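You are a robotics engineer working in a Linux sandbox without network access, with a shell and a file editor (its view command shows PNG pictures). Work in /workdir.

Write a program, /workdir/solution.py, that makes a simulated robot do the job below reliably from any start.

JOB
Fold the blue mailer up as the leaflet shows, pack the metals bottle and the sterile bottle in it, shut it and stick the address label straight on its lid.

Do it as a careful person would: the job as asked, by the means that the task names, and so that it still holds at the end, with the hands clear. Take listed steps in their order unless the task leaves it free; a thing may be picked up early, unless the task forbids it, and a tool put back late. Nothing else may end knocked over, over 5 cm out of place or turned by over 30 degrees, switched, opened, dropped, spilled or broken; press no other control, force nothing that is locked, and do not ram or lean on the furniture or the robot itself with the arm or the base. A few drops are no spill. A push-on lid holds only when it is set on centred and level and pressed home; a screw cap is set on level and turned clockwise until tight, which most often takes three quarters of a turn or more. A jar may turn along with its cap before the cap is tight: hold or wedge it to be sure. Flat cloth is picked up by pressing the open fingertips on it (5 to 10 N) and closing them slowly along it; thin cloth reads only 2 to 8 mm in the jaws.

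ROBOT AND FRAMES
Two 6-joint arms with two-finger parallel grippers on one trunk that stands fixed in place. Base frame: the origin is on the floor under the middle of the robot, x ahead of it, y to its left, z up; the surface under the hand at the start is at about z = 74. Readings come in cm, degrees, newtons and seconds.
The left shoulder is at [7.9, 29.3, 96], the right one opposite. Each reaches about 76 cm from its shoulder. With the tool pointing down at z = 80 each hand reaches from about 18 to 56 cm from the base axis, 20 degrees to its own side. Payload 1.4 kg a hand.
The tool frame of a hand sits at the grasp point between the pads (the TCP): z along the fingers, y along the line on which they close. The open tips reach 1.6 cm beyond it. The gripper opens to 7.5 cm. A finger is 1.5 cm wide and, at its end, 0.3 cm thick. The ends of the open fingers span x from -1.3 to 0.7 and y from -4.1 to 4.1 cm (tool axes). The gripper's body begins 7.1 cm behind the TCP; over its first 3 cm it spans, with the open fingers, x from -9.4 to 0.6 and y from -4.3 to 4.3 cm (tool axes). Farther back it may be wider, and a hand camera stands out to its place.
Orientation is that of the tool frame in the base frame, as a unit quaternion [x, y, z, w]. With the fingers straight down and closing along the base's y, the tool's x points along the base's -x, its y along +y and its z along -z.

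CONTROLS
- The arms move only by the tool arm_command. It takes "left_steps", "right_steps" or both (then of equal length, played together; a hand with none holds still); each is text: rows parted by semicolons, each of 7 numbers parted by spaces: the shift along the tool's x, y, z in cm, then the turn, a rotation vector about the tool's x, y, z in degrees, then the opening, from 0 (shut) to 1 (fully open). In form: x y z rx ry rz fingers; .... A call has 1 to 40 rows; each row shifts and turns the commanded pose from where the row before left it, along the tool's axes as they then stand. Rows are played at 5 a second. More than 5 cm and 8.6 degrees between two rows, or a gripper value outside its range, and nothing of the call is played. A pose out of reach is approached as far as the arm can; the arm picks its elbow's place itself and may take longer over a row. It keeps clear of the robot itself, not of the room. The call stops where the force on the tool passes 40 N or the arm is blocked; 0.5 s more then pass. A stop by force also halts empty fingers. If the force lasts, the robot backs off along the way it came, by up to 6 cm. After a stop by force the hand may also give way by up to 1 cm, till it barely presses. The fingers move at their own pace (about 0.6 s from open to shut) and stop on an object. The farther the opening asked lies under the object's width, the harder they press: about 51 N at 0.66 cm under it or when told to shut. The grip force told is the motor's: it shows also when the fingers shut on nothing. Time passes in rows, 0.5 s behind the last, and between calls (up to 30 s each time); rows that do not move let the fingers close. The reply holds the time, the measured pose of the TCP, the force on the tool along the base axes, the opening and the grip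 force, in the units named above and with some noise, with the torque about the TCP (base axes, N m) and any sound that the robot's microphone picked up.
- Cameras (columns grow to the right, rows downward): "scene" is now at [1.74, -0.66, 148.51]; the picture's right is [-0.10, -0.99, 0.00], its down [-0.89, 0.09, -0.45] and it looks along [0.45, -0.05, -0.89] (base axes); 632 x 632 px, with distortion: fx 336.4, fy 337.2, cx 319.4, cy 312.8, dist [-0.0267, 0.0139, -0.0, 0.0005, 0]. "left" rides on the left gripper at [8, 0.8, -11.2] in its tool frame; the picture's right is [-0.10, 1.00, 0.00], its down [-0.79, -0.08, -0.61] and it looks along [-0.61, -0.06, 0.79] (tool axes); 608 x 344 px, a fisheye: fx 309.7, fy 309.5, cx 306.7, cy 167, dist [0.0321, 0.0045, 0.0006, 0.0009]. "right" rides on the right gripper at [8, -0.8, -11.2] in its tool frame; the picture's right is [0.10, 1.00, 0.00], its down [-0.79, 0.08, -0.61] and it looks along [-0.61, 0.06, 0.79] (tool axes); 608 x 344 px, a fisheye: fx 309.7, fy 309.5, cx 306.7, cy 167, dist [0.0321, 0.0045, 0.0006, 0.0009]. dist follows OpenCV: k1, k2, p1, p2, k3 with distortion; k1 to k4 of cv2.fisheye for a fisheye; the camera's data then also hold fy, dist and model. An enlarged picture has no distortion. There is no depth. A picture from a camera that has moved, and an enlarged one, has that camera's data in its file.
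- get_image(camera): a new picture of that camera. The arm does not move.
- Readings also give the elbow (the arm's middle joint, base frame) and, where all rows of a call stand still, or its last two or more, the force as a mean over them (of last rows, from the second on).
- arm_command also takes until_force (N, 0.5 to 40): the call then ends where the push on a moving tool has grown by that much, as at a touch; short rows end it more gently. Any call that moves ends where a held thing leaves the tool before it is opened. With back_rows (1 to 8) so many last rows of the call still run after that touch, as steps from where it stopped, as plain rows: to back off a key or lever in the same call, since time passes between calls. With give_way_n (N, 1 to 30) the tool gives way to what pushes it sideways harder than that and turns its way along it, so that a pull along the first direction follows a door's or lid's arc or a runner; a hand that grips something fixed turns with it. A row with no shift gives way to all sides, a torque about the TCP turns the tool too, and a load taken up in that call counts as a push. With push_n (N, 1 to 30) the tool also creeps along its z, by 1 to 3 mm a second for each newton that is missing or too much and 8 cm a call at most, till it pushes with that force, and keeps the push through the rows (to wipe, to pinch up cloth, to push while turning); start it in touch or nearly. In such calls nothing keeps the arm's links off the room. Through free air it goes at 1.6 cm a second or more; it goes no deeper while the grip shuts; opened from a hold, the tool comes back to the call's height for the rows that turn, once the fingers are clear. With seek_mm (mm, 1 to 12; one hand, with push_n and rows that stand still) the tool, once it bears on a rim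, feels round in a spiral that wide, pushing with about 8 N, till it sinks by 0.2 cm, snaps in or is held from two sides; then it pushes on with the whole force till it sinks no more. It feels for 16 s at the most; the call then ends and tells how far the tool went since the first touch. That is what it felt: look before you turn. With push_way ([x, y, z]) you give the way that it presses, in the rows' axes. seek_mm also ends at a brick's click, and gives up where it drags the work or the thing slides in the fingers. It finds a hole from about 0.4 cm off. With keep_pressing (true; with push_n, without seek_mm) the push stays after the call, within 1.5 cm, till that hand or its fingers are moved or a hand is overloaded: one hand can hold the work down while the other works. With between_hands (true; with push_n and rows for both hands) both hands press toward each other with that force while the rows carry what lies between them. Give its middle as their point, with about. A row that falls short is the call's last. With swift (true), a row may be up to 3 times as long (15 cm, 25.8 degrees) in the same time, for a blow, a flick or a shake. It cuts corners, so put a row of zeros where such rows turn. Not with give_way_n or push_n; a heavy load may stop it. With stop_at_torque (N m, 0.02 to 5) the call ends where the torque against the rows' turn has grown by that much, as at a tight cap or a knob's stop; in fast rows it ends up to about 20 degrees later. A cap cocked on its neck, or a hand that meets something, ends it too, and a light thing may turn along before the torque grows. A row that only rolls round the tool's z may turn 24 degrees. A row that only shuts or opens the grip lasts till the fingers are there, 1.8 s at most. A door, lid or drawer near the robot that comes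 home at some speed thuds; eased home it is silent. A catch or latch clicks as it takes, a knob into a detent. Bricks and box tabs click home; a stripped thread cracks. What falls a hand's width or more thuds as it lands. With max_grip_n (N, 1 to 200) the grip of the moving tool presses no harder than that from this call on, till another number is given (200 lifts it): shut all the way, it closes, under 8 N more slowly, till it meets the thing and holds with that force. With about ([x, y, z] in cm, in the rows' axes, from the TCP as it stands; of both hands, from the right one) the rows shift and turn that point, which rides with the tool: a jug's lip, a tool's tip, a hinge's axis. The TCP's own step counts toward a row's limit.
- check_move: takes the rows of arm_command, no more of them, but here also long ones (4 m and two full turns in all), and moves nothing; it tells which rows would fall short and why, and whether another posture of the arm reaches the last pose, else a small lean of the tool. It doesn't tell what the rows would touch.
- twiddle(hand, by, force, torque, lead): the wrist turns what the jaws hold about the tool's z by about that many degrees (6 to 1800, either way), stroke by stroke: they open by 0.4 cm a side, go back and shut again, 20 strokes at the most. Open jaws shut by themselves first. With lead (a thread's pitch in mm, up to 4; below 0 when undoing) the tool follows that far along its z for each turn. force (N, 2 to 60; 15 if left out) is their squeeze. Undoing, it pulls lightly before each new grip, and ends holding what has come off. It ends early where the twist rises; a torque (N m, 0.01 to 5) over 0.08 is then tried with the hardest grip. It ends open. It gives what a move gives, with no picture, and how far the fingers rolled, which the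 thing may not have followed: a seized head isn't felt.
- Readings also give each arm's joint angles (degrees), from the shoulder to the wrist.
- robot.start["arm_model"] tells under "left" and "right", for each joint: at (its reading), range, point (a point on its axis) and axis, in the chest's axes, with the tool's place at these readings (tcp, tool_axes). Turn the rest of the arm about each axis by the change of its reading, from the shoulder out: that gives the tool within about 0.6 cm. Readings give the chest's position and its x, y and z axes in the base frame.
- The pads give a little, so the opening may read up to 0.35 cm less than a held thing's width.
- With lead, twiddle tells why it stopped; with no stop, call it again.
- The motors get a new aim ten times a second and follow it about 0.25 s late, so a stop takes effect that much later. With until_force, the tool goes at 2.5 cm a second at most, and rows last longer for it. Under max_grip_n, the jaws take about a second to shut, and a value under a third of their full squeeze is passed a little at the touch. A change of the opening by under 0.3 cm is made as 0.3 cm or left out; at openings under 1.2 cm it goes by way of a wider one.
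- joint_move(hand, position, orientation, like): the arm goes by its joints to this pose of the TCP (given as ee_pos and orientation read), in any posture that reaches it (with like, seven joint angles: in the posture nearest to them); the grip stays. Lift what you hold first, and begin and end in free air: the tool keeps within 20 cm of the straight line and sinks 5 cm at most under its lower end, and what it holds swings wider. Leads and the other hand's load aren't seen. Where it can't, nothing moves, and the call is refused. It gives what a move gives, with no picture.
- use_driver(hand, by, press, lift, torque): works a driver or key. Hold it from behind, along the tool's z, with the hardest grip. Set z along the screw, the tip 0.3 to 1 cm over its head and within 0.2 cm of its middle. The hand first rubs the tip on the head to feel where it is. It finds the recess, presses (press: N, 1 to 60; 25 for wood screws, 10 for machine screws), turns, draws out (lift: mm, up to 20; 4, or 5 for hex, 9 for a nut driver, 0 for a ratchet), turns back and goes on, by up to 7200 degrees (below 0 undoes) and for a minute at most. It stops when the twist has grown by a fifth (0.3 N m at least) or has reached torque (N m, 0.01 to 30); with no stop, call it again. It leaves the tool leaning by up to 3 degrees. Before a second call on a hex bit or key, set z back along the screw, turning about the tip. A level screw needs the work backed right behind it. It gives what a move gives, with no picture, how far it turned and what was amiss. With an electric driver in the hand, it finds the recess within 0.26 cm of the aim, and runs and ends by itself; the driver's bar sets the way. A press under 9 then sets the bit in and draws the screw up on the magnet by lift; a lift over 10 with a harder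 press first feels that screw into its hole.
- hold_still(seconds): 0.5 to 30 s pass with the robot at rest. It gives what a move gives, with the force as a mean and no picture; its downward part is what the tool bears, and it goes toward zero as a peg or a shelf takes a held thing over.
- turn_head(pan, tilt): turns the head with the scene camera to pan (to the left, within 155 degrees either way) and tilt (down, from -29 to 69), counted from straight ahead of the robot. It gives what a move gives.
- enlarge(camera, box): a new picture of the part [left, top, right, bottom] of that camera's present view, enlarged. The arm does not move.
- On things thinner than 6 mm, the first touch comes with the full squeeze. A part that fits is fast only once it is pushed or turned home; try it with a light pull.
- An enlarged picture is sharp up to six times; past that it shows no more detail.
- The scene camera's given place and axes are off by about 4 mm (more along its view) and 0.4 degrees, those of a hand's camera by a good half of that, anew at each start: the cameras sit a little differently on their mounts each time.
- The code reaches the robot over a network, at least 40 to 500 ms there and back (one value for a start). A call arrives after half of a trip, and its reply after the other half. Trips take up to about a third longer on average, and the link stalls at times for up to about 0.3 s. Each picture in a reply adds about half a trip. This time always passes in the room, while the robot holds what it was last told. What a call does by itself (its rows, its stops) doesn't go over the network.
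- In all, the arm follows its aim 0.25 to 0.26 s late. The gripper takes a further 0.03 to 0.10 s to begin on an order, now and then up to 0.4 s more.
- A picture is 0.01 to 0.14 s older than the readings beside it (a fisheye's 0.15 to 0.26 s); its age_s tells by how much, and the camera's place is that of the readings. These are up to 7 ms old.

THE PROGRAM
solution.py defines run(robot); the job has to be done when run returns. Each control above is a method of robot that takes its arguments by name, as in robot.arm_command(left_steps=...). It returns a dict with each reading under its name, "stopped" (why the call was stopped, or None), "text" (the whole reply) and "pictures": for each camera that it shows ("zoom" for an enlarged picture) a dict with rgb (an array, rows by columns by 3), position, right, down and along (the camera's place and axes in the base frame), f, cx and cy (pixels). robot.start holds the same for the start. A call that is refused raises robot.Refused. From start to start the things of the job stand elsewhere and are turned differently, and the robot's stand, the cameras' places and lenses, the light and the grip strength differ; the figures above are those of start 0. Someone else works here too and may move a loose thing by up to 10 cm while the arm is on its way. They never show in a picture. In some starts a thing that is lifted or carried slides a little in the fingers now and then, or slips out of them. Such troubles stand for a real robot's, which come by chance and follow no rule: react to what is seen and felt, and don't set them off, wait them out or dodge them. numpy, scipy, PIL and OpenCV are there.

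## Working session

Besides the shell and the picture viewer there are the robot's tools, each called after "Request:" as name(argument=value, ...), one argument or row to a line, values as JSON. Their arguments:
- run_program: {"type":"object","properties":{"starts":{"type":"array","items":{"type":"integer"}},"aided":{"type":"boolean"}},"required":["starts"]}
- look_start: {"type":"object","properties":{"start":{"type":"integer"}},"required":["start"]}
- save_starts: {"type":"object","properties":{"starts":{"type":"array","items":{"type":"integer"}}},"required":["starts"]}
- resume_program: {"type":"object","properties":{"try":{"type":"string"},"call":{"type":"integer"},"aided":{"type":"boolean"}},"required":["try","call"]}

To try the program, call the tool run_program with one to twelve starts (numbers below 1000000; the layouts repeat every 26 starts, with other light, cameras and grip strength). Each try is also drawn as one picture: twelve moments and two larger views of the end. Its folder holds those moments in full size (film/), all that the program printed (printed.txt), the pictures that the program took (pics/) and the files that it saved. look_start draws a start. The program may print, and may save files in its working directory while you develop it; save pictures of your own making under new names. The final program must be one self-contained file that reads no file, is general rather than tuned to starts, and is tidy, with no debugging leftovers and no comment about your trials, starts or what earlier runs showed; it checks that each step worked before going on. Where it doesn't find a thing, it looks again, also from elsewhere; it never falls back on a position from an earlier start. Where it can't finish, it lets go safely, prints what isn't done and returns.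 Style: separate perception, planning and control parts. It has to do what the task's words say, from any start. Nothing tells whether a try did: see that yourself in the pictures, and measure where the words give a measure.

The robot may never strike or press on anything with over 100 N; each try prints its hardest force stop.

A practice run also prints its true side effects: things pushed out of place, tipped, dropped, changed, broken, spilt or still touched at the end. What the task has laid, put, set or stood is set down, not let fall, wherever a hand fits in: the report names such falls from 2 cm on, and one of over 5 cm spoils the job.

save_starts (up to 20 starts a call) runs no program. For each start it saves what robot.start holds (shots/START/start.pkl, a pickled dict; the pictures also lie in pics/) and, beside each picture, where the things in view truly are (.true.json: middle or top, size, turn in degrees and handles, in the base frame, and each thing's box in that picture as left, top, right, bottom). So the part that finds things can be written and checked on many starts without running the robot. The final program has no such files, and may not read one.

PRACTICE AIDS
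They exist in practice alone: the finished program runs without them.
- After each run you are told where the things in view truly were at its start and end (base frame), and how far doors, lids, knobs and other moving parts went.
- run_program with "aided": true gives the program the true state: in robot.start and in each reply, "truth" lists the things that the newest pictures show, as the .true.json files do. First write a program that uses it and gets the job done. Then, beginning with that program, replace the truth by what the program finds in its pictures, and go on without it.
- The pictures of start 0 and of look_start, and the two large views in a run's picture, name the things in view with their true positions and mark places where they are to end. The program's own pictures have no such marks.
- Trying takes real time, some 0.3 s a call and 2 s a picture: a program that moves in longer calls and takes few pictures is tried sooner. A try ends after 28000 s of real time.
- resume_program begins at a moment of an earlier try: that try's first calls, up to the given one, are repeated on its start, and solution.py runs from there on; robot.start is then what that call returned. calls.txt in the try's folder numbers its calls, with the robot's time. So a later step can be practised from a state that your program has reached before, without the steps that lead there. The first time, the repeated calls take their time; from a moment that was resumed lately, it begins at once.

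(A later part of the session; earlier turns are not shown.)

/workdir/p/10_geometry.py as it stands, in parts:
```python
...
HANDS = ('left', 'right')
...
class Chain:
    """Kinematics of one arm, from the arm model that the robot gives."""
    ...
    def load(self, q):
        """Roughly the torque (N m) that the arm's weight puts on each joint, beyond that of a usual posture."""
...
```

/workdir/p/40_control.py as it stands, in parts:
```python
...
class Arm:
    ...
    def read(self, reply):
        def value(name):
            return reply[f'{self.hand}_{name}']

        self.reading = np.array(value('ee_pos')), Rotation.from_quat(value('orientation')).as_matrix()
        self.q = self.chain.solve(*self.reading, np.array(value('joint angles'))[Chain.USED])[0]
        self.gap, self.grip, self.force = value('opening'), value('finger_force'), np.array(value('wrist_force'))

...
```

```bash
cd /workdir && cat p/40_control.py p/50_job.py dev.py
```

```text
# ======================================================================================================
# Control
# ======================================================================================================

class Trouble(Exception):
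    """A step did not work."""


class Arm:
    """One arm: where it truly is, where it is aimed, and the commands that take it there.

    The joints are soft and stick, so each is commanded beyond its goal by its dead band, in the way that it
    moves, and further by the angle that makes the wanted push.
    """

    STIFFNESS = np.array([80, 80, 80, 10, 10, 10.0])

    def __init__(self, start, hand):
        self.hand, self.chain, self.errors = hand, Chain(start, hand), Errors()
        self.bands = {1: np.array([.48, 1.4, .7, .8, .82, .85]), -1: -np.array([.38, 1.4, 1, .8, .85, .85])}
        self.sense, self.travel = np.zeros(6), np.zeros(6)
        self.read(start)
        self.command, self.goal, self.sent = self.q.copy(), self.q.copy(), self.reading
        self.aim = self.actual.but(gap=min(JAW, self.gap))

    def read(self, reply):
        def value(name):
            return reply[f'{self.hand}_{name}']

        self.reading = np.array(value('ee_pos')), Rotation.from_quat(value('orientation')).as_matrix()
        self.q = self.chain.solve(*self.reading, np.array(value('joint angles'))[Chain.USED])[0]
        self.gap, self.grip, self.force = value('opening'), value('finger_force'), np.array(value('wrist_force'))

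    def slack(self, q, sense):
        return self.errors.slack(self.chain.load(q), sense)

    @property
    def actual(self):
        p, r = self.chain.pose(self.q + self.slack(self.q, self.sense))
        return Aim(p + TIP * r[:, 2], r, self.gap)

    @property
    def band(self):
        return np.where(self.sense > 0, self.bands[1], np.where(self.sense < 0, self.bands[-1], 0))

    def believe(self, errors):
        self.errors = errors
        self.aim = self.actual.but(gap=self.aim.gap)
        self.goal = self.q.copy()

    def commands(self, way):
        """The pose to command for each aim of a way."""
        poses, turned_at = [], self.q.copy()
        self.travel = np.zeros(6)
        for aim in way:
            slack = self.slack(self.goal, self.sense / 2)
            self.goal = self.chain.solve(aim.tcp, aim.axes, self.goal + slack)[0] - slack
            step = self.goal - turned_at
            moves = np.abs(step) > 0.06
            sense = np.where(moves, np.sign(step), self.sense)
            self.travel = self.travel * (sense == self.sense) + np.abs(step) * moves
            self.sense, turned_at = sense, np.where(moves, self.goal, turned_at)
            command = self.goal + self.band - self.errors.backlash * sense / 2
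            if aim.push.any():
                _, axes, jac = self.chain.jacobian(self.goal)
                wrench = np.r_[aim.push, aim.twist + np.cross(TIP * axes[:, 2], aim.push)]
                command = command + np.degrees(jac.T @ wrench / 100 / self.STIFFNESS)
            self.command = np.clip(command, self.chain.limits[:, 0] + 0.3, self.chain.limits[:, 1] - 0.3)
            poses.append((*self.chain.pose(self.command), aim.gap))
        self.aim = way[-1]
        return poses

    def learn_bands(self, q_before):
        """After a move through free air, the lag of each joint that moved is its dead band."""
        moved = (self.travel > 0.5) & (np.abs(self.q - q_before) > 0.3)
        for sense, band in self.bands.items():
            band += 0.6 * np.clip(self.command - self.q - band, -0.6, 0.6) * (moved & (self.sense == sense))

    def lost_track(self):
        return np.abs(self.command - self.q - self.band).max() > 3.0

    def way(self, aims, speed, turn, rows):
        """One aim a row from the present aim through the given ones, easing out at the end."""
        way, last = [self.aim], self.aim
        for aim in aims:
            aim = aim.with_gap(last.gap) if aim.gap is None else aim
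            count = rows or int(np.ceil(max(np.linalg.norm(aim.tcp - last.tcp) / speed,
                                            np.linalg.norm(rotvec_of(last.axes.T @ aim.axes)) / turn,
                                            np.linalg.norm(aim.push - last.push) / 4, 1) - 1e-6))
            way += [last.toward(aim, (i + 1) / count) for i in range(count)]
            last = aim
        before = Aim(way[-2].tip, way[-2].axes, last.gap, last.push, last.twist)
        size = max(np.linalg.norm(last.tcp - before.tcp) / 0.35, np.linalg.norm(rotvec_of(before.axes.T @ last.axes)))
        parts = (.5, .8, .93) if size > 3 else (.6, .88) if size > 1.5 else ()
        return way[1:-1] + [before.toward(last, part) for part in parts] + [last]

    def swing(self, aim):
        """Aims along a straight line on which the tool turns as it would in a move by the joints."""
        start, end = self.goal + self.slack(self.goal, 0), self.chain.closed_form(aim.tcp, aim.axes)[0]
        count = int(np.abs(end - start)[3:].max() / 20) + 1
        between = [Aim(self.aim.tip + part * (aim.tip - self.aim.tip), self.chain.pose(start + part * (end - start))[1])
                   for part in np.arange(1, count) / count]
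        return between + [aim]


class Body:
    """The robot's two arms and cameras."""

    FULL_GRIP = 200

    def __init__(self, robot):
        self.robot = robot
        self.arms = {hand: Arm(robot.start, hand) for hand in HANDS}
        self.reply = robot.start

    def call(self, control, **arguments):
        self.reply = getattr(self.robot, control)(**arguments)
        if 'left_ee_pos' in self.reply:
            for arm in self.arms.values():
                arm.read(self.reply)
        return self.reply

    def move(self, aims, speed=2.0, turn=5.0, rows=None, grip=FULL_GRIP, free=False):
        """Takes each hand through its aims; speed and turn are per row. Tells whether the move ran to its end."""
        before = {hand: self.arms[hand].q.copy() for hand in aims}
        poses = {hand: self.arms[hand].commands(self.arms[hand].way(way if isinstance(way, list) else [way],
                                                                    speed, turn, rows))
                 for hand, way in aims.items()}
        if not self._play(self._in_step(poses), grip):
            for hand in aims:
                self._assume_here(self.arms[hand])
            return False
        if free:
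            for hand in aims:
                arm = self.arms[hand]
                if arm.lost_track():
                    self.reset(hand)
                else:
                    arm.learn_bands(before[hand])
        return True

    def fly(self, aims, speed=3.5):
        """A move through free air, in which the tool may turn far."""
        return self.move({hand: self.arms[hand].swing(aim) for hand, aim in aims.items()}, speed, 7.5, free=True)

    def reset(self, hand):
        """Commands the arm's present pose outright, so that the robot's aim is known again."""
        arm = self.arms[hand]
        pose = arm.reading
        try:
            self.call('joint_move', hand=hand, position=pose[0].tolist(),
                      orientation=Rotation.from_matrix(pose[1]).as_quat().tolist())
        except self.robot.Refused:
            pose = arm.chain.pose(arm.q + arm.band)
        arm.sent, arm.command = pose, arm.chain.solve(*pose, arm.q)[0]
        arm.believe(arm.errors)

    @staticmethod
    def _assume_here(arm):
        arm.sent, arm.command = arm.reading, arm.q.copy()
        arm.believe(arm.errors)

    def _in_step(self, poses):
        """The hands' poses as lists of equal length, with steps that are too long divided."""
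        rows, last = {hand: [] for hand in poses}, {hand: self.arms[hand].sent for hand in poses}
        for i in range(max(map(len, poses.values()))):
            goal = {hand: way[min(i, len(way) - 1)] for hand, way in poses.items()}
            turn = {hand: rotvec_of(last[hand][1].T @ goal[hand][1]) for hand in poses}
            count = 1 + int(max(max(np.linalg.norm(goal[hand][0] - last[hand][0]) / 4.8,
                                    np.linalg.norm(turn[hand]) / 8.3) for hand in poses))
            for hand in poses:
                (p, r), (end, _, gap) = last[hand][:2], goal[hand]
                rows[hand] += [(p + (end - p) * k / count, r @ turn_of(turn[hand] * k / count), gap)
                               for k in range(1, count + 1)]
            last = goal
        return rows

    def _play(self, rows, grip):
        for first in range(0, max(map(len, rows.values())), 40):
            steps = {}
            for hand, way in rows.items():
                arm, text = self.arms[hand], []
                for p, r, gap in way[first:first + 40]:
                    at, axes = arm.sent
                    numbers = [*axes.T @ (p - at), *rotvec_of(axes.T @ r), np.clip(gap / JAW, 0, 1)]
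                    text.append(' '.join(f'{number:.4f}' for number in numbers))
                    arm.sent = p, r
                steps[hand + '_steps'] = ';'.join(text)
            if self.call('arm_command', max_grip_n=grip, **steps)['stopped']:
                return False
        return True


# ======================================================================================================
# The job
# ======================================================================================================

class Job:
    def __init__(self, body):
        self.body = body
        self.mailer = None

    def rise(self, *hands, height=14.0):
        aims = {}
        for hand in hands:
            aim = self.body.arms[hand].aim
            aims[hand] = aim.but(Z * max(0.0, TABLE + height - aim.tip[2]))
        self.body.move(aims, speed=3)

    def rest(self, *hands):
        self.rise(*hands)
        self.body.fly({hand: rest_aim(self.mailer, hand) for hand in hands})

    def pin(self, hand, u, v, gap, lean, heading=0, force=18):
        aim = pin_aim(self.mailer, hand, u, v, gap, lean, heading)
        self.body.fly({hand: aim.but(12 * Z)})
        self.body.move({hand: aim.but(Z)}, free=True)
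        self.body.move({hand: [aim, aim.but(push=-force * Z)]}, speed=0.5)

    def unpin(self, hand):
        aim = self.body.arms[hand].aim
        self.body.move({hand: [aim.but(), aim.but(12 * Z)]})

    def slide(self, path, edge):
        body = self.body
        hand, aims = sliding_stroke({hand: arm.chain for hand, arm in body.arms.items()}, path, edge)
        body.fly({hand: aims[0].but(10 * Z)})
        body.move({hand: aims[0].but(Z)}, free=True)
        body.move({hand: [aims[0], aims[0].but(push=-5 * Z)]}, speed=0.4)
        drag = [1.5 * (b.tip - a.tip) / max(0.5, np.linalg.norm(b.tip - a.tip)) for a, b in zip(aims, aims[1:])]
        body.move({hand: [aim.but(push=pull - 5 * Z) for aim, pull in zip(aims[1:], drag)]}, speed=1, turn=4)
        body.move({hand: [aims[-1], aims[-1].but(10 * Z)]})
        return hand


# ---- dev harness ----
np.set_printoptions(precision=2, suppress=True, linewidth=170)
CAL={(20, 'right'): [0.684, -1.044, 1.87, -2.294, 1.164, 2.187, 0.0, 0.113, 0.203, -0.052, 1.178, 0.0, -0.14, -0.091, -0.015, -0.035, -0.046, -0.075, 0.41, 0.222, -0.028, -0.168, -0.443, -0.038], (20, 'left'): [-1.347, 2.25, -3.169, 5.103, 0.668, 0.339, 0.0, -0.113, 0.13, 0.786, -0.522, 0.0, -0.295, -0.111, 0.028, -0.115, -0.048, -0.213, -0.129, 0.091, 0.028, 0.034, 0.096, -0.035], (13, 'right'): [-0.743, -1.089, 3.473, -3.486, -2.152, 3.605, -0.0, 0.204, 0.337, 0.169, 1.775, 0.0, -0.09, -0.064, -0.041, -0.047, 0.091, -0.113, 0.152, -0.017, -0.424, -0.098, 0.079, 0.023], (13, 'left'): [-0.316, 0.544, 0.2, -0.013, 1.227, 2.325, -0.0, 0.099, 0.213, 0.677, 0.327, 0.0, -0.163, -0.102, -0.017, -0.045, 0.003, -0.081, -0.127, -0.007, 0.167, -0.045, -0.494, -0.018]}
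NAMES={'front wall':'front','back wall':'back','lid':'lid','tuck flap':'tuck'}
for _h in HANDS: NAMES|={_h+' front ear':_h+' front ear',_h+' back ear':_h+' back ear',_h+' outer wall':_h+' outer',_h+' wall top':_h+' top',_h+' inner wall':_h+' inner',_h+' lid wing':_h+' wing'}
import re
class DevBody(Body):
    chk=True
    def __init__(s,robot):
        Body.__init__(s,robot); s.truth={}; s.n=0; s.note(robot.start); s.scene=None
    def note(s,r):
        for t in r.get('truth',[]): t['n']=s.n; s.truth[t['name'].replace('blue mailer ','')]=t
    def call(s,c,**a):
        if c=='arm_command' and s.chk:
            t=s.robot.check_move(**{k:v for k,v in a.items() if k.endswith('steps')})['text']; s.n+=1
            if 'fall short' in t: print('SHORT',s.n,re.sub(r'row [\d, ]+ \(','(',t)[:150])
        r=Body.call(s,c,**a); s.n+=1; s.note(r)
        if r.get('stopped'): print('STOP',s.n,r['stopped'][:150])
        if 'click' in r.get('text','') or 'thud' in r.get('text',''): print('SOUND',s.n,[l for l in r['text'].split('\n') if 'click' in l or 'thud' in l][0][:100])
        return r
    def reset(s,h):
        a=s.arms[h]; print('RESET',s.n,h,(a.command-a.q-a.band).round(1)); Body.reset(s,h)
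    def true(s):
        m=s.truth['blue mailer']
        return Mailer(*m['centre'][:2],m['yaw'],{NAMES[k]:t['now'] for k,t in s.truth.items() if k in NAMES})
    def say(s,tag,*only):
        m=s.truth['blue mailer']; ab=lambda k:''.join(w[0] for w in k.split()).upper() if ' ' in k else k
        print(tag,'#%d'%s.n,m['centre'],m['yaw'],m['tilt'],' '.join('%s=%.0f%s'%(ab(NAMES[k]),t['now'],'' if t['n']==s.n else '?') for k,t in sorted(s.truth.items()) if k in NAMES and abs(t['now'])>1.5 and (not only or any(o in NAMES[k] for o in only))))
    def zoom(s,p,half=20.):
        if s.scene is None: s.scene=s.call('get_image',camera='scene')['pictures']['scene']
        c=s.scene; d=np.asarray(p,float)-c['position']; z=d@c['along']
        u=c['cx']+c['f']*(d@c['right'])/z; v=c['cy']+c['f']*(d@c['down'])/z; w=half*c['f']/z
        return s.call('enlarge',camera='scene',box=[int(u-w),int(v-w),int(u-w)+int(2*w),int(v-w)+int(2*w)])['pictures']['zoom']
```

```bash
cd /workdir && cat exp/f1.py exp/g0.py exp/g1.py exp/g2.py exp/h1.py; cat chk.py; cat sheet.py
```

```text
def setup(robot,start=20):
    b=DevBody(robot); j=Job(b)
    for h in HANDS: b.arms[h].believe(Errors(CAL[start,h]))
    def look(tag=None,*only):
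        b.zoom(j.mailer.world((0,3,3)) if j.mailer else (40,0,74),24); j.mailer=b.true()
        if tag: b.say(tag,*only)
    j.look=look
    return b,j
def check(b,**ways):
    args={}
    for h,way in ways.items():
        p,R=b.arms[h].sent; rows=[]
        for aim in way:
            rows.append(' '.join('%.3f'%x for x in [*(R.T@(aim.tcp-p)),*rotvec_of(R.T@aim.axes),(aim.gap or 0)/7.5])); p,R=aim.tcp,aim.axes
        args[h+'_steps']=';'.join(rows)
    return b.robot.check_move(**args)
def to_middle(j,T=Mailer(40,-1,-90)):
    j.body.call('turn_head',pan=0,tilt=62); j.look(); j.rest('left','right')
    for k in range(3):
        j.rest(j.slide(straight_path(j.mailer,T,wrap(-90-j.mailer.yaw)),25)); j.look()
        if np.linalg.norm(j.mailer.origin-T.origin)<1.5: break
    j.look('slid')
def resume(robot,start=20):
    b,j=setup(robot,start); b.chk=False
    for h in HANDS: Body.reset(b,h)
    b.chk=True; b.call('turn_head',pan=0,tilt=62); j.look(); return b,j
def play(b,j,hand,aims,tag,n=5,*only,**k):
    for i in range(0,len(aims),n):
        ok=b.move({hand:aims[i:i+n]},**k); a=b.arms[hand]; m=b.true()
        e=j.mailer.local(a.actual.tip)-j.mailer.local(a.aim.tip)
        b.say('%s e%s F%s'%(tag,e.round(1),a.force.round(0)),*only)
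def touch(b,hand,aim):
    a=b.arms[hand]; low=aim.but(Z*(TABLE+standoff(aim.axes,Z)-aim.tip[2]))
    b.move({hand:[low,low.but(-.4*Z,push=-3*Z)]},speed=.4); dz=a.actual.tip[2]-low.tip[2]; print('touch',round(dz,2),a.force.round(0))
    b.move({hand:[aim.but((dz+.6)*Z),aim.but(dz*Z)]},speed=.4); print(' up',(a.actual.tip-a.aim.tip).round(2))
    return dz

def L(m,*d): return m.axes@np.array(d,float)
def prise(b,j,hand,flap,bh,N,g,top,stop=.5):
    P=Prising(j.mailer,hand,flap,bh); a=b.arms[hand]; names={'inner':[hand+' inner',hand+' top'],'wing':[hand+' wing','back'],'back ear':[hand+' back ear','back']}.get(flap,[flap,hand+' back ear'])
    w=P.width-stop; m0=j.mailer
    def A():
        m=b.true(); t=a.actual; o=t.axes[:,1]*np.sign(t.axes[:,1]@m.axes@P.outward); f=m.local(t.tip-o*a.gap/2)-P.foot; e=m.local(t.tip+o*a.gap/2)
        return ' | %.0f+%.0f %.2f g%.0f F%.0f ft%+.1f'%(*[m.angles[n] for n in names],a.gap,a.grip,a.force[2],f@P.outward)
    b.fly({hand:P.aim(-1,.6,8)}); b.move({hand:P.aim(-1,.6,1)},free=True)
    b.move({hand:[P.aim(-1,.6,0),P.aim(-1,.6,0,8,None,.4)]},speed=.3); s='%s %s b%.1f N%d g%d\n'%(hand[0],flap,bh,N,g)
    a.aim=a.aim.with_gap(P.span-.9)
    b.move({hand:[P.aim(-1,0,0,8,P.span-.9,.4)]*3+[P.aim(-1,0,0,n,P.span-.9,3/n) for n in np.linspace(8,N,4)]},rows=1,grip=g); s+=A()
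    a.aim=a.aim.with_gap(w)
    b.move({hand:[P.aim(-1,-.3,0,N,w,3/N)]*2+[P.aim(t,-.3,0,N,w,max(0,.1-t/20)) for t in np.arange(1,top+1,3)]},rows=1,grip=g); s+=A()
    e=top*.45
    b.move({hand:[P.aim(t,-.3,0,N,w,0) for t in np.arange(top-2,e,-3)]+[P.aim(e,-.3,0,N/2,w,0)]},rows=1,grip=g); s+=A()
    w=min(7.5,a.gap+1.4)
    b.move({hand:[P.aim(e,-.3,0,0,w)]},rows=4); b.move({hand:[P.aim(e,-.3,2,0,w),P.aim(10,0,8,0,w)]})
    j.rest(hand); j.look(); s+=A()[:9]; print(s,(j.mailer.origin-m0.origin)[:2].round(1),j.mailer.yaw-m0.yaw)
def run(robot):
    b,j=resume(robot); b.chk=False
    prise(b,j,'right','front',1.4,26,16,25)
    prise(b,j,'right','front',1.4,26,16,37)
    prise(b,j,'left','wing',1.4,24,14,25)
    prise(b,j,'right','back ear',1.2,20,12,34,.7)
    prise(b,j,'right','back',1.4,24,14,49)
    prise(b,j,'right','inner',1.2,26,16,34,.9)
    j.look('end')
def run(robot):
    b,j=resume(robot); m=j.mailer
    j.pin('left',1,-2.3,4.5,38,20,20); j.look('pinned %s'%b.arms['left'].force); m=j.mailer
    keys=[(8,11.3,16,55,15,0),(30,10,15.5,55,10,0),(50,8,14.5,55,0,0),(80,7,12,58,-10,0),(108,6.5,10.5,55,-10,0)]
    W,B=sweep(m,'right','back',keys)
    out=W[0].but(L(m,4,0,0))
    b.fly({'right':out.but(8*Z)}); b.move({'right':out},free=True)
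    play(b,j,'right',W,'back',9,'back','wing','lid',speed=1); j.look()
    play(b,j,'right',B,'ret',20,'back','wing','lid',speed=1)
    b.move({'right':[B[-1].but(L(m,2,1,-.5)),B[-1].but(L(m,10,1,0))]}); j.rest('right'); j.unpin('left')
    j.pin('left',3,2.2,4,35,0,18); j.look('back 1'); m=j.mailer
    keys=[(6,5.5,-9.8,20,25,90),(30,5.5,-9.3,25,25,90),(70,5.5,-8.7,32,22,85),(110,5.5,-8.5,35,12,80),(168,5.5,-8.7,35,0,75)]
    W,B=sweep(m,'right','front',keys); out=W[0].but(L(m,0,-1.8,0))
    b.fly({'right':out.but(9*Z)}); b.move({'right':out.but(Z)},free=True); dz=touch(b,'right',out); W=[w.but(dz*Z*(i<3),push=w.push) for i,w in enumerate(W)]
    play(b,j,'right',W,'front',7,'front',speed=.8); j.look()
    play(b,j,'right',B,'ret',20,'front',speed=1)
    b.move({'right':[B[-1].but(L(m,0,-1.5,0)),B[-1].but(L(m,3,-1.5,8))]}); j.rest('right'); j.unpin('left'); j.rest('left'); j.look('front done'); m=j.mailer
    j.pin('left',16.5,0,7,38,0,24); j.look('side %s'%b.arms['left'].force); m=j.mailer
    keys=[(44,7.5,14.5,55,0,0),(80,6.5,13,58,-10,0),(110,6.5,11.5,55,-10,0),(140,6.5,9.6,50,-10,0),(168,6.5,9.2,45,-10,0)]
    W,B=sweep(m,'right','back',keys); out=W[0].but(L(m,8,0,0))
    b.fly({'right':out.but(8*Z)}); b.move({'right':out},free=True)
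    play(b,j,'right',W[:15],'back',5,'back','wing','lid',speed=1); j.look()
    play(b,j,'right',W[15:],'back',4,'back','wing','lid','front',speed=1); j.look()
    play(b,j,'right',B,'ret',8,'back','wing','lid',speed=1)
    b.move({'right':[B[-1].but(L(m,2,1,0)),B[-1].but(L(m,11,1,3))]}); j.unpin('left'); j.rest('left','right'); j.look('out')
def run(robot):
    import pickle
    b=Body(robot); rng=np.random.default_rng(1); log=[]; m=Mailer(40,0,-90)
    b.fly({h:rest_aim(m,h) for h in HANDS})
    for k in range(22):
        aims={}
        for h in HANDS:
            while 1:
                a=m.aim((SIDE[h]*rng.uniform(13,26),rng.uniform(-11,13),rng.uniform(12,17)),attitude(h,rng.uniform(5,55),rng.uniform(-10,25),rng.uniform(-30,90)),0)
                if room(b.arms[h].chain,a)>14 and a.tcp[0]+min(0,(a.axes@[8,0,-11])[0])>24: break
            aims[h]=a
        b.fly(aims)
        for h in HANDS: a=b.arms[h]; log.append((h,0,a.q.copy(),a.command.copy(),a.sense.copy(),a.travel.copy(),a.goal.copy(),a.force))
        for n in range(3):
            W={}
            for h in HANDS:
                a=b.arms[h]; d=rng.choice([-1,1],6)*rng.uniform(1,2.5,6)*[1,1,1,2,2,2]; q=a.goal+d
                p,r=a.chain.pose(q+a.slack(q,np.sign(d)/2)); W[h]=Aim(p+TIP*r[:,2],r,0)
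            b.move(W,speed=(.5,1,2)[n],turn=(2,4,5)[n])
            for h in HANDS: a=b.arms[h]; log.append((h,n+1,a.q.copy(),a.command.copy(),a.sense.copy(),a.travel.copy(),a.goal.copy(),a.force))
    pickle.dump((log,{k:v for k,v in robot.start.items() if k!='pictures'}),open('log.pkl','wb'))
exec(open('p/10_geometry.py').read())
import pickle
np.set_printoptions(precision=1,suppress=True,linewidth=170)
ST=pickle.load(open('shots/20/start.pkl','rb')); CH={h:Chain(ST,h) for h in HANDS}
def grid(poly,step=.55):
    p=np.array(poly,'f'); lo,hi=p.min(0),p.max(0); G=[(u,v) for u in np.arange(lo[0]+.2,hi[0],step*1.5) for v in np.arange(lo[1]+.2,hi[1],step*1.5) if cv2.pointPolygonTest(p,(float(u),float(v)),False)>0]
    for a,b in zip(p,np.roll(p,-1,0)):
        k=int(np.linalg.norm(b-a)/.35)+1; G+=[a+(b-a)*i/k for i in range(k)]
    return np.array(G)
GR={k:grid(v[3]) for k,v in PANELS.items()}
POLY={k:np.array(v[3],'f') for k,v in PANELS.items()}
FR={}; AT=(40,0)
def cloud(m):
    P=[];L=[]; FR.update({k:m.frame(k) for k in PANELS})
    for k in PANELS:
        t,s=m.frame(k); P.append(GR[k]@t[:,:2].T+s); L+=[k]*len(GR[k])
    return np.vstack(P),np.array(L)
def seg(P,a,b,r):
    a=np.array(a,float);b=np.array(b,float); t=np.clip((P-a)@(b-a)/((b-a)@(b-a)),0,1); return np.linalg.norm(P-a-t[:,None]*(b-a),axis=1)-r
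def sdf(P,tip,R,g,h):
    Q=(P-tip)@R; x,y,d=Q[:,0],np.abs(Q[:,1]),-Q[:,2]; t=np.maximum(.22+.177*d,.75+.387*(d-3))
    f=np.max([x-.6,(-.6-.93*d-x)*.73,-9.4-x,g/2-y,(y-g/2-t)*.95,-d,d-8.7],0)
    b=np.max([x-.6,-9.4-x,y-4.5,8.7-d,d-12],0)
    s=SIDE[h]; m=Mailer(*AT,-90); Rw=m.axes@R; q=CH[h].closed_form(m.world(tip)-1.6*Rw[:,2],Rw)[0]; _,_,pt,ax=CH[h].links(q)
    w=tip+R@[-4.4,0,-16.6]; a5=ax[4]@m.axes; j4=m.local(pt[3]); el=m.local(pt[2]); a5=a5*np.sign(np.cross(a5,w-j4)@np.cross(Z,(w-m.local(pt[0]))*[1,1,0]))
    arm=np.min([seg(P,w,w+5.5*a5,3.4),seg(P,w,j4,3.6),seg(P,j4,el,4)],0)
    return np.array([f,b,seg(Q,(-4.4,0,-14),(-4.4,0,-19),3.6),np.minimum(np.linalg.norm(Q-[8,-.8*s,-12.8],axis=1)-2.1,seg(Q,(-1,0,-16),(8,-.8*s,-12.8),.8)),arm])
PIECE=['finger','body','motor','cam','arm']
def hpts(g,h):
    P=[(x,s*(g/2+t),-d) for d in (0,1.5,3,5,7,8.7) for x in np.linspace(.6,max(-9.4,-.6-.93*d),2+int(d/2)) for s in(-1,1) for t in (0,max(.22+.177*d,.75+.387*(d-3)))]
    P+=[(x,y,-d) for d in(8.7,12) for x in(-9.4,-6,-3,.6) for y in(-4.5,0,4.5)]
    P+=[(-4.4+3.6*cos(a),3.6*sin(a),-d) for a in range(0,360,45) for d in(14,17,20)]
    P+=[np.array([8,-.8*SIDE[h],-12.8])+2.1*np.array(v) for v in list(np.eye(3))+list(-np.eye(3))+[np.array(v)/3**.5 for v in itertools.product((-1,1),repeat=3)]]
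    return np.array(P,float)
SPOTS=[(37.5,-2),(43,-2),(37.5,8),(43,8)]
def reach(h,tip,R,spots=SPOTS):
    mg=99; pl=99
    for x,y in spots:
        m=Mailer(x,y,-90); Rw=m.axes@R; t=m.world(tip); q,s=CH[h].closed_form(t-1.6*Rw[:,2],Rw); mg=min(mg,s)
        if x<40:
            P=hpts(0,h)@Rw.T+t; pl=min(pl,np.max([P[:,0]-17,np.abs(P[:,2]-88)-2.5],0).min())
    return mg,pl
def clear(h,tip,R,g,P,L,C=None,other=None):
    S=sdf(P,tip,R,g,h); need=1.2 if C is None else np.minimum(1.2,.12*np.linalg.norm(P-C,axis=1)+1e-3)
    sc=S/need
    if C is not None: sc[:,np.linalg.norm(P-C,axis=1)<1.2]=9
    i,j=np.unravel_index(sc.argmin(),sc.shape); res=[(sc[i,j],PIECE[i]+'/'+L[j])]
    H=hpts(g,h); Hw=H@R.T+tip; far=H[:,2]<-1; res.append(((Hw[far,2]/np.minimum(1.5,-.15*H[far,2])).min(),'table'))
    for sg in ((0,) if g==0 else (-1,1)):
        A=tip+R@[0,sg*(g/2+.1),-.05]; B=np.array([[x,sg*(g/2+.1),-8.7] for x in(0,-4,-8.5)])@R.T+tip
        for k,(t,s) in FR.items():
            a=(A-s)@t; b=(B-s)@t
            for e in b[b[:,2]*a[2]<0]:
                x=a+(e-a)*a[2]/(a[2]-e[2]); d=cv2.pointPolygonTest(POLY[k],(float(x[0]),float(x[1])),True)
                if d>0: res.append((-d,'cross/'+k))
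    if other: res.append((sdf(Hw,*other).min()/2,'other'))
    return min(res)
def touch(C,n,R): return C-n*(.6*abs(n@R[:,0])+.22*abs(n@R[:,1])+.08)
def search(h,C,n,m,other=None,top=4,spots=SPOTS,near=None):
    P,L=cloud(m); k=np.linalg.norm(P-C,axis=1)<22; P,L=P[k],L[k]; out=[]
    for i in range(0,81,10):
      for f in range(-50,61,10):
        for r in range(-120,151,15):
            R=attitude(h,i,f,r); tip=touch(C,n,R)
            if CH[h].closed_form(Mailer(43,8*SIDE[h]*(h=='right')-2*(h=='left'),-90).world(tip-1.6*R[:,2]),rot(Z,-90)@R)[1]<4: continue
            c=clear(h,tip,R,0,P,L,C,other)
            if c[0]<-.5: continue
            mg,pl=reach(h,tip,R,spots); out.append((min(c[0],mg/8,pl/1.5,1.3)-(0 if near is None else .004*np.linalg.norm(rotvec_of(R.T@attitude(h,*near)))),(i,f,r),c,mg,pl))
    out.sort(key=lambda o:-o[0]); return out[:top]
def line(h,C,n,m,att,other=None,spots=SPOTS):
    P,L=cloud(m); R=attitude(h,*att); tip=touch(C,n,R); c=clear(h,tip,R,0,P,L,C,other); mg,pl=reach(h,tip,R,spots)
    return '%s %.1f %s j%.0f p%.0f'%(tuple(int(a) for a in att),c[0],c[1],mg,pl)
ATT=[(i,f,r) for i in range(-10,81,10) for f in range(-40,61,10) for r in range(-120,151,15)]
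_R={h:np.array([attitude(h,*a) for a in ATT]) for h in HANDS}
def scores(h,C,n,m,other=None,spots=SPOTS,g=0,tipf=None,skip=()):
    P,L=cloud(m); k=(np.linalg.norm(P-C,axis=1)<22)&~np.isin(L,skip); P,L=P[k],L[k]; S=np.full(len(ATT),-9.)
    for j,R in enumerate(_R[h]):
        tip=touch(C,n,R) if tipf is None else tipf(R)
        if CH[h].closed_form(Mailer(43,8*(h=='right')-2*(h=='left'),-90).world(tip-1.6*R[:,2]),rot(Z,-90)@R)[1]<3: continue
        c=clear(h,tip,R,g,P,L,C,other)
        if c[0]<0: S[j]=c[0]-.1; continue
        mg,pl=reach(h,tip,R,spots); S[j]=min(c[0],mg/8,pl/1.5,1.3)
    return S
def dp(h,states,other=None,spots=SPOTS,w=.012,show=True):
    S=[scores(h,C,n,m,other,spots) for C,n,m in states]; R=_R[h].reshape(-1,9)
    D=np.degrees(np.arccos(np.clip((R@R.T-1)/2,-1,1))).astype('f'); D=w*D+(D/45)**4
    cost=[3*np.maximum(0,1.1-s)**1.5 for s in S]; acc=cost[0]; back=[]
    for c in cost[1:]:
        T=acc[:,None]+D; back.append(T.argmin(0)); acc=T.min(0)+c
    j=acc.argmin(); path=[j]
    for b in back[::-1]: j=b[j]; path.append(j)
    path=path[::-1]
    return [line(h,*st,ATT[j],other,spots) for st,j in zip(states,path)]
import sys,glob,cv2,numpy as np
# sheet.py [run|-] pattern cols width [from to]
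run=sys.argv[1]
run=sorted(glob.glob('runs/*'))[-1] if run=='-' else sorted(glob.glob(f'runs/{run}*'))[0]
pat=sys.argv[2]; cols=int(sys.argv[3]); w=int(sys.argv[4])
fs=[f for f in sorted(glob.glob(run+'/pics/*.png')) if any(p in f.split('/')[-1] for p in pat.split(','))] if pat!='film' else sorted(glob.glob(run+'/film/*.png'))
if len(sys.argv)>5: fs=fs[int(sys.argv[5]):(int(sys.argv[6]) if len(sys.argv)>6 else None)]
ims=[]
for f in fs:
    im=cv2.imread(f); im=cv2.resize(im,(w,int(im.shape[0]*w/im.shape[1])),interpolation=cv2.INTER_AREA)
    im=(255*(im/255.)**0.7).astype(np.uint8)
    cv2.putText(im,f.split('/')[-1][:-4],(3,16),0,0.5,(0,255,255),1); ims.append(im)
rows=[]
for i in range(0,len(ims),cols):
    r=ims[i:i+cols]; h=max(x.shape[0] for x in r)
    r=[np.pad(x,((0,h-x.shape[0]),(0,0),(0,0))) for x in r]+[np.zeros((h,w,3),np.uint8)]*(cols-len(r)); rows.append(np.hstack(r))
cv2.imwrite('v/s.png',np.vstack(rows)); print(run,len(fs))
```

View /workdir/start0/pics/000_scene.png

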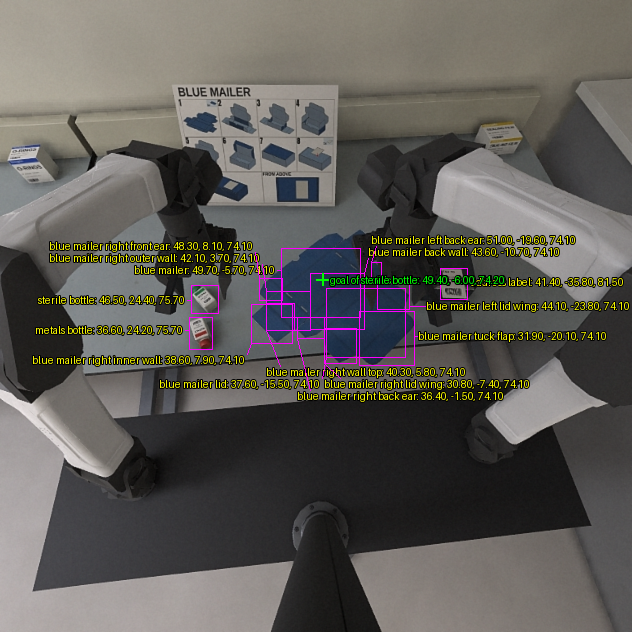

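```bash
cd /workdir && cat > t10.py <<'E'
exec(open('p/10_geometry.py').read())
import pickle
np.set_printoptions(precision=2,suppress=True,linewidth=170)
D={}
for s in (20,13,5):
    log,st=pickle.load(open(f'runs/043_start{s}/log.pkl','rb'))
    for h in HANDS:
        ch=Chain(st,h); L=[l for l in log if l[0]==h]
        q=np.array([l[2] for l in L]); c=np.array([l[3] for l in L]); se=np.array([l[4] for l in L]); tr=np.array([l[5] for l in L]); n=np.array([l[1] for l in L]); F=np.array([l[7] for l in L])
        ld=np.array([ch.load(x) for x in q])+np.array([0,11,5.4,.5,0,0])
        D[s,h]=(q,c,se,tr,n,ld,F)
        print(s,h)
        for j in range(6):
            k=tr[:,j]>.8; e=(c-q)[k,j]; S=se[k,j]; T=ld[k,j]
            A0=np.c_[S,np.ones(k.sum())]; x0=np.linalg.lstsq(A0,e,rcond=None)[0]
            A=np.c_[S,np.ones(k.sum()),S*np.abs(T),T]; x=np.linalg.lstsq(A,e,rcond=None)[0]
            r=e-A@x
            print('  j%d'%j,k.sum(),x0,'sd %.2f'%np.std(e-A0@x0),x,'sd %.2f'%np.std(r),'by n',np.array([np.mean((r*S)[n[k]==i]) for i in range(4)]),'T %.1f..%.1f'%(T.min(),T.max()))
pickle.dump(D,open('D.pkl','wb'))
E
python3 t10.py; ls runs/003_start0/pics | head -20
```

```text
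20 left
  j0 87 [0.36 0.09] sd 0.13 [0.36 0.09 0.   0.  ] sd 0.13 by n [ 0.01  0.04 -0.04 -0.01] T 0.0..0.0
  j1 84 [ 1.43 -0.12] sd 0.30 [ 0.39 -0.01  0.12 -0.02] sd 0.19 by n [-0.01  0.05 -0.04  0.  ] T 5.7..12.2
  j2 86 [ 0.9  -0.28] sd 0.35 [ 0.27  0.27  0.12 -0.1 ] sd 0.34 by n [ 0.1   0.02 -0.14  0.03] T 4.0..6.0
  j3 85 [ 0.91 -0.02] sd 0.27 [ 0.98 -0.02 -0.14 -0.04] sd 0.27 by n [-0.07  0.08  0.03 -0.04] T -0.5..1.1
  j4 86 [ 0.92 -0.09] sd 0.17 [ 0.66  0.01  0.86 -0.2 ] sd 0.12 by n [-0.05 -0.01  0.05  0.01] T -0.1..0.6
  j5 87 [ 0.95 -0.1 ] sd 0.23 [ 0.97 -0.14 -3.67 -6.1 ] sd 0.22 by n [ 0.03  0.08 -0.02 -0.08] T -0.0..0.0
20 right
  j0 87 [ 0.49 -0.04] sd 0.13 [ 0.49 -0.04  0.    0.  ] sd 0.13 by n [ 0.    0.   -0.01  0.  ] T 0.0..0.0
  j1 87 [ 1.19 -0.2 ] sd 0.24 [ 0.15  0.04  0.14 -0.04] sd 0.15 by n [ 0.01  0.03 -0.02 -0.02] T 4.5..11.0
  j2 84 [ 0.86 -0.  ] sd 0.25 [ 0.48  0.13  0.07 -0.03] sd 0.25 by n [-0.02  0.    0.03 -0.01] T 4.0..5.9
  j3 88 [ 0.92 -0.11] sd 0.27 [ 0.8  -0.09  0.25 -0.02] sd 0.26 by n [-0.09  0.1  -0.02  0.01] T -0.3..1.2
  j4 88 [ 1.06 -0.09] sd 0.22 [ 0.77  0.06  0.87 -0.33] sd 0.16 by n [-0.11  0.02  0.03  0.07] T -0.1..0.6
  j5 88 [ 0.67 -0.03] sd 0.20 [ 0.71 -0.03 -3.68 -0.89] sd 0.20 by n [ 0.04 -0.04 -0.02  0.01] T -0.0..0.0
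13 left
  j0 88 [0.41 0.07] sd 0.11 [0.41 0.07 0.   0.  ] sd 0.11 by n [ 0.    0.02 -0.03  0.01] T 0.0..0.0
  j1 83 [ 1.3  -0.28] sd 0.30 [ 0.22 -0.1   0.13 -0.02] sd 0.17 by n [ 0.02  0.01 -0.03  0.  ] T 5.7..12.2
  j2 84 [ 0.88 -0.06] sd 0.25 [ 0.31 -0.15  0.11  0.02] sd 0.24 by n [ 0.07  0.05 -0.05 -0.07] T 4.0..6.0
  j3 85 [ 0.77 -0.07] sd 0.26 [ 0.53  0.    0.44 -0.05] sd 0.24 by n [-0.06  0.06 -0.02  0.01] T -0.5..1.1
  j4 86 [ 1.01 -0.07] sd 0.16 [ 0.78  0.06  0.74 -0.33] sd 0.12 by n [-0.07 -0.01  0.04  0.03] T -0.1..0.6
  j5 87 [ 0.74 -0.12] sd 0.18 [ 0.78 -0.14 -4.28 -3.35] sd 0.18 by n [ 0.    0.02 -0.01 -0.01] T -0.0..0.0
13 right
  j0 88 [ 0.4  -0.09] sd 0.10 [ 0.4  -0.09  0.    0.  ] sd 0.10 by n [-0.01  0.02 -0.   -0.02] T 0.0..0.0
  j1 87 [ 1.24 -0.19] sd 0.24 [ 0.31  0.12  0.12 -0.04] sd 0.16 by n [ 0.03 -0.03  0.02 -0.02] T 4.5..11.1
  j2 83 [ 0.85 -0.11] sd 0.20 [-0.01 -0.35  0.17  0.05] sd 0.18 by n [ 0.03  0.03 -0.05 -0.01] T 4.0..5.9
  j3 88 [ 0.93 -0.15] sd 0.23 [ 0.76 -0.05  0.33 -0.16] sd 0.21 by n [-0.03  0.05 -0.02 -0.  ] T -0.3..1.2
  j4 88 [ 0.95 -0.22] sd 0.18 [ 0.68 -0.09  0.82 -0.23] sd 0.13 by n [-0.07  0.04 -0.01  0.04] T -0.1..0.6
  j5 88 [0.74 0.01] sd 0.19 [ 0.72 -0.04  1.43 -5.01] sd 0.19 by n [ 0.    0.01  0.   -0.02] T -0.0..0.0
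5 left
  j0 88 [0.5  0.02] sd 0.14 [0.5  0.02 0.   0.  ] sd 0.14 by n [-0.04 -0.01  0.02  0.04] T 0.0..0.0
  j1 84 [ 1.35 -0.05] sd 0.29 [ 0.46  0.21  0.11 -0.03] sd 0.20 by n [ 0.01 -0.    0.01 -0.01] T 5.6..12.2
  j2 84 [ 0.94 -0.34] sd 0.27 [ 0.09 -0.63  0.16  0.06] sd 0.26 by n [ 0.06 -0.01 -0.06  0.02] T 4.0..6.0
  j3 85 [ 0.8  -0.03] sd 0.28 [ 0.56  0.16  0.39 -0.3 ] sd 0.25 by n [ 0.04  0.01 -0.03 -0.01] T -0.5..1.2
  j4 86 [ 1.13 -0.19] sd 0.17 [ 0.91 -0.07  0.72 -0.29] sd 0.14 by n [-0.06  0.02  0.01  0.02] T -0.1..0.6
  j5 87 [0.85 0.02] sd 0.19 [ 0.84  0.    0.72 -3.17] sd 0.18 by n [-0.01 -0.02  0.03 -0.  ] T -0.0..0.0
5 right
  j0 87 [0.5  0.02] sd 0.12 [0.5  0.02 0.   0.  ] sd 0.12 by n [ 0.    0.   -0.01  0.  ] T 0.0..0.0
  j1 87 [ 1.32 -0.21] sd 0.25 [ 0.38  0.08  0.12 -0.04] sd 0.19 by n [-0.01  0.04  0.02 -0.05] T 4.5..11.1
  j2 83 [ 0.8  -0.08] sd 0.26 [ 0.16  0.26  0.12 -0.06] sd 0.26 by n [ 0.08 -0.08 -0.02  0.03] T 3.9..5.9
  j3 88 [ 0.76 -0.2 ] sd 0.26 [ 0.65 -0.16  0.21 -0.05] sd 0.25 by n [-0.01  0.03 -0.04  0.01] T -0.3..1.2
  j4 88 [ 1.   -0.05] sd 0.18 [ 0.8   0.06  0.6  -0.21] sd 0.15 by n [-0.05  0.02 -0.02  0.05] T -0.1..0.6
  j5 87 [0.8  0.17] sd 0.19 [ 0.87  0.15 -6.18 -2.52] sd 0.19 by n [ 0.05 -0.02  0.02 -0.05] T -0.0..0.0
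000_left.json
000_left.png
000_right.json
000_right.png
000_scene.json
000_scene.png
001_zoom.json
001_zoom.png
002_zoom.json
002_zoom.png
003_zoom.json
003_zoom.png
004_zoom.json
004_zoom.png
005_zoom.json
005_zoom.png
006_zoom.json
006_zoom.png
007_zoom.json
007_zoom.png
```

```bash
cd /workdir && python3 sheet.py 003 zoom 4 400 && ls -la v
```

```text
runs/003_start0 8
total 14116
drwxr-xr-x  2 agent agent    4096 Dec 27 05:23 .
drwxr-xr-x 11 agent agent    4096 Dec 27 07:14 ..
-rw-r--r--  1 agent agent 1989274 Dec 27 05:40 a.png
-rw-r--r--  1 agent agent 1314007 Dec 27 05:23 a13.png
-rw-r--r--  1 agent agent 1280024 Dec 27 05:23 a20.png
-rw-r--r--  1 agent agent 1415019 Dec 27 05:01 b.png
-rw-r--r--  1 agent agent 2327130 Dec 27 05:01 m0.png
-rw-r--r--  1 agent agent 2312079 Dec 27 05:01 m1.png
-rw-r--r--  1 agent agent 2215193 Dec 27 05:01 m2.png
-rw-r--r--  1 agent agent 1578344 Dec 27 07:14 s.png
```

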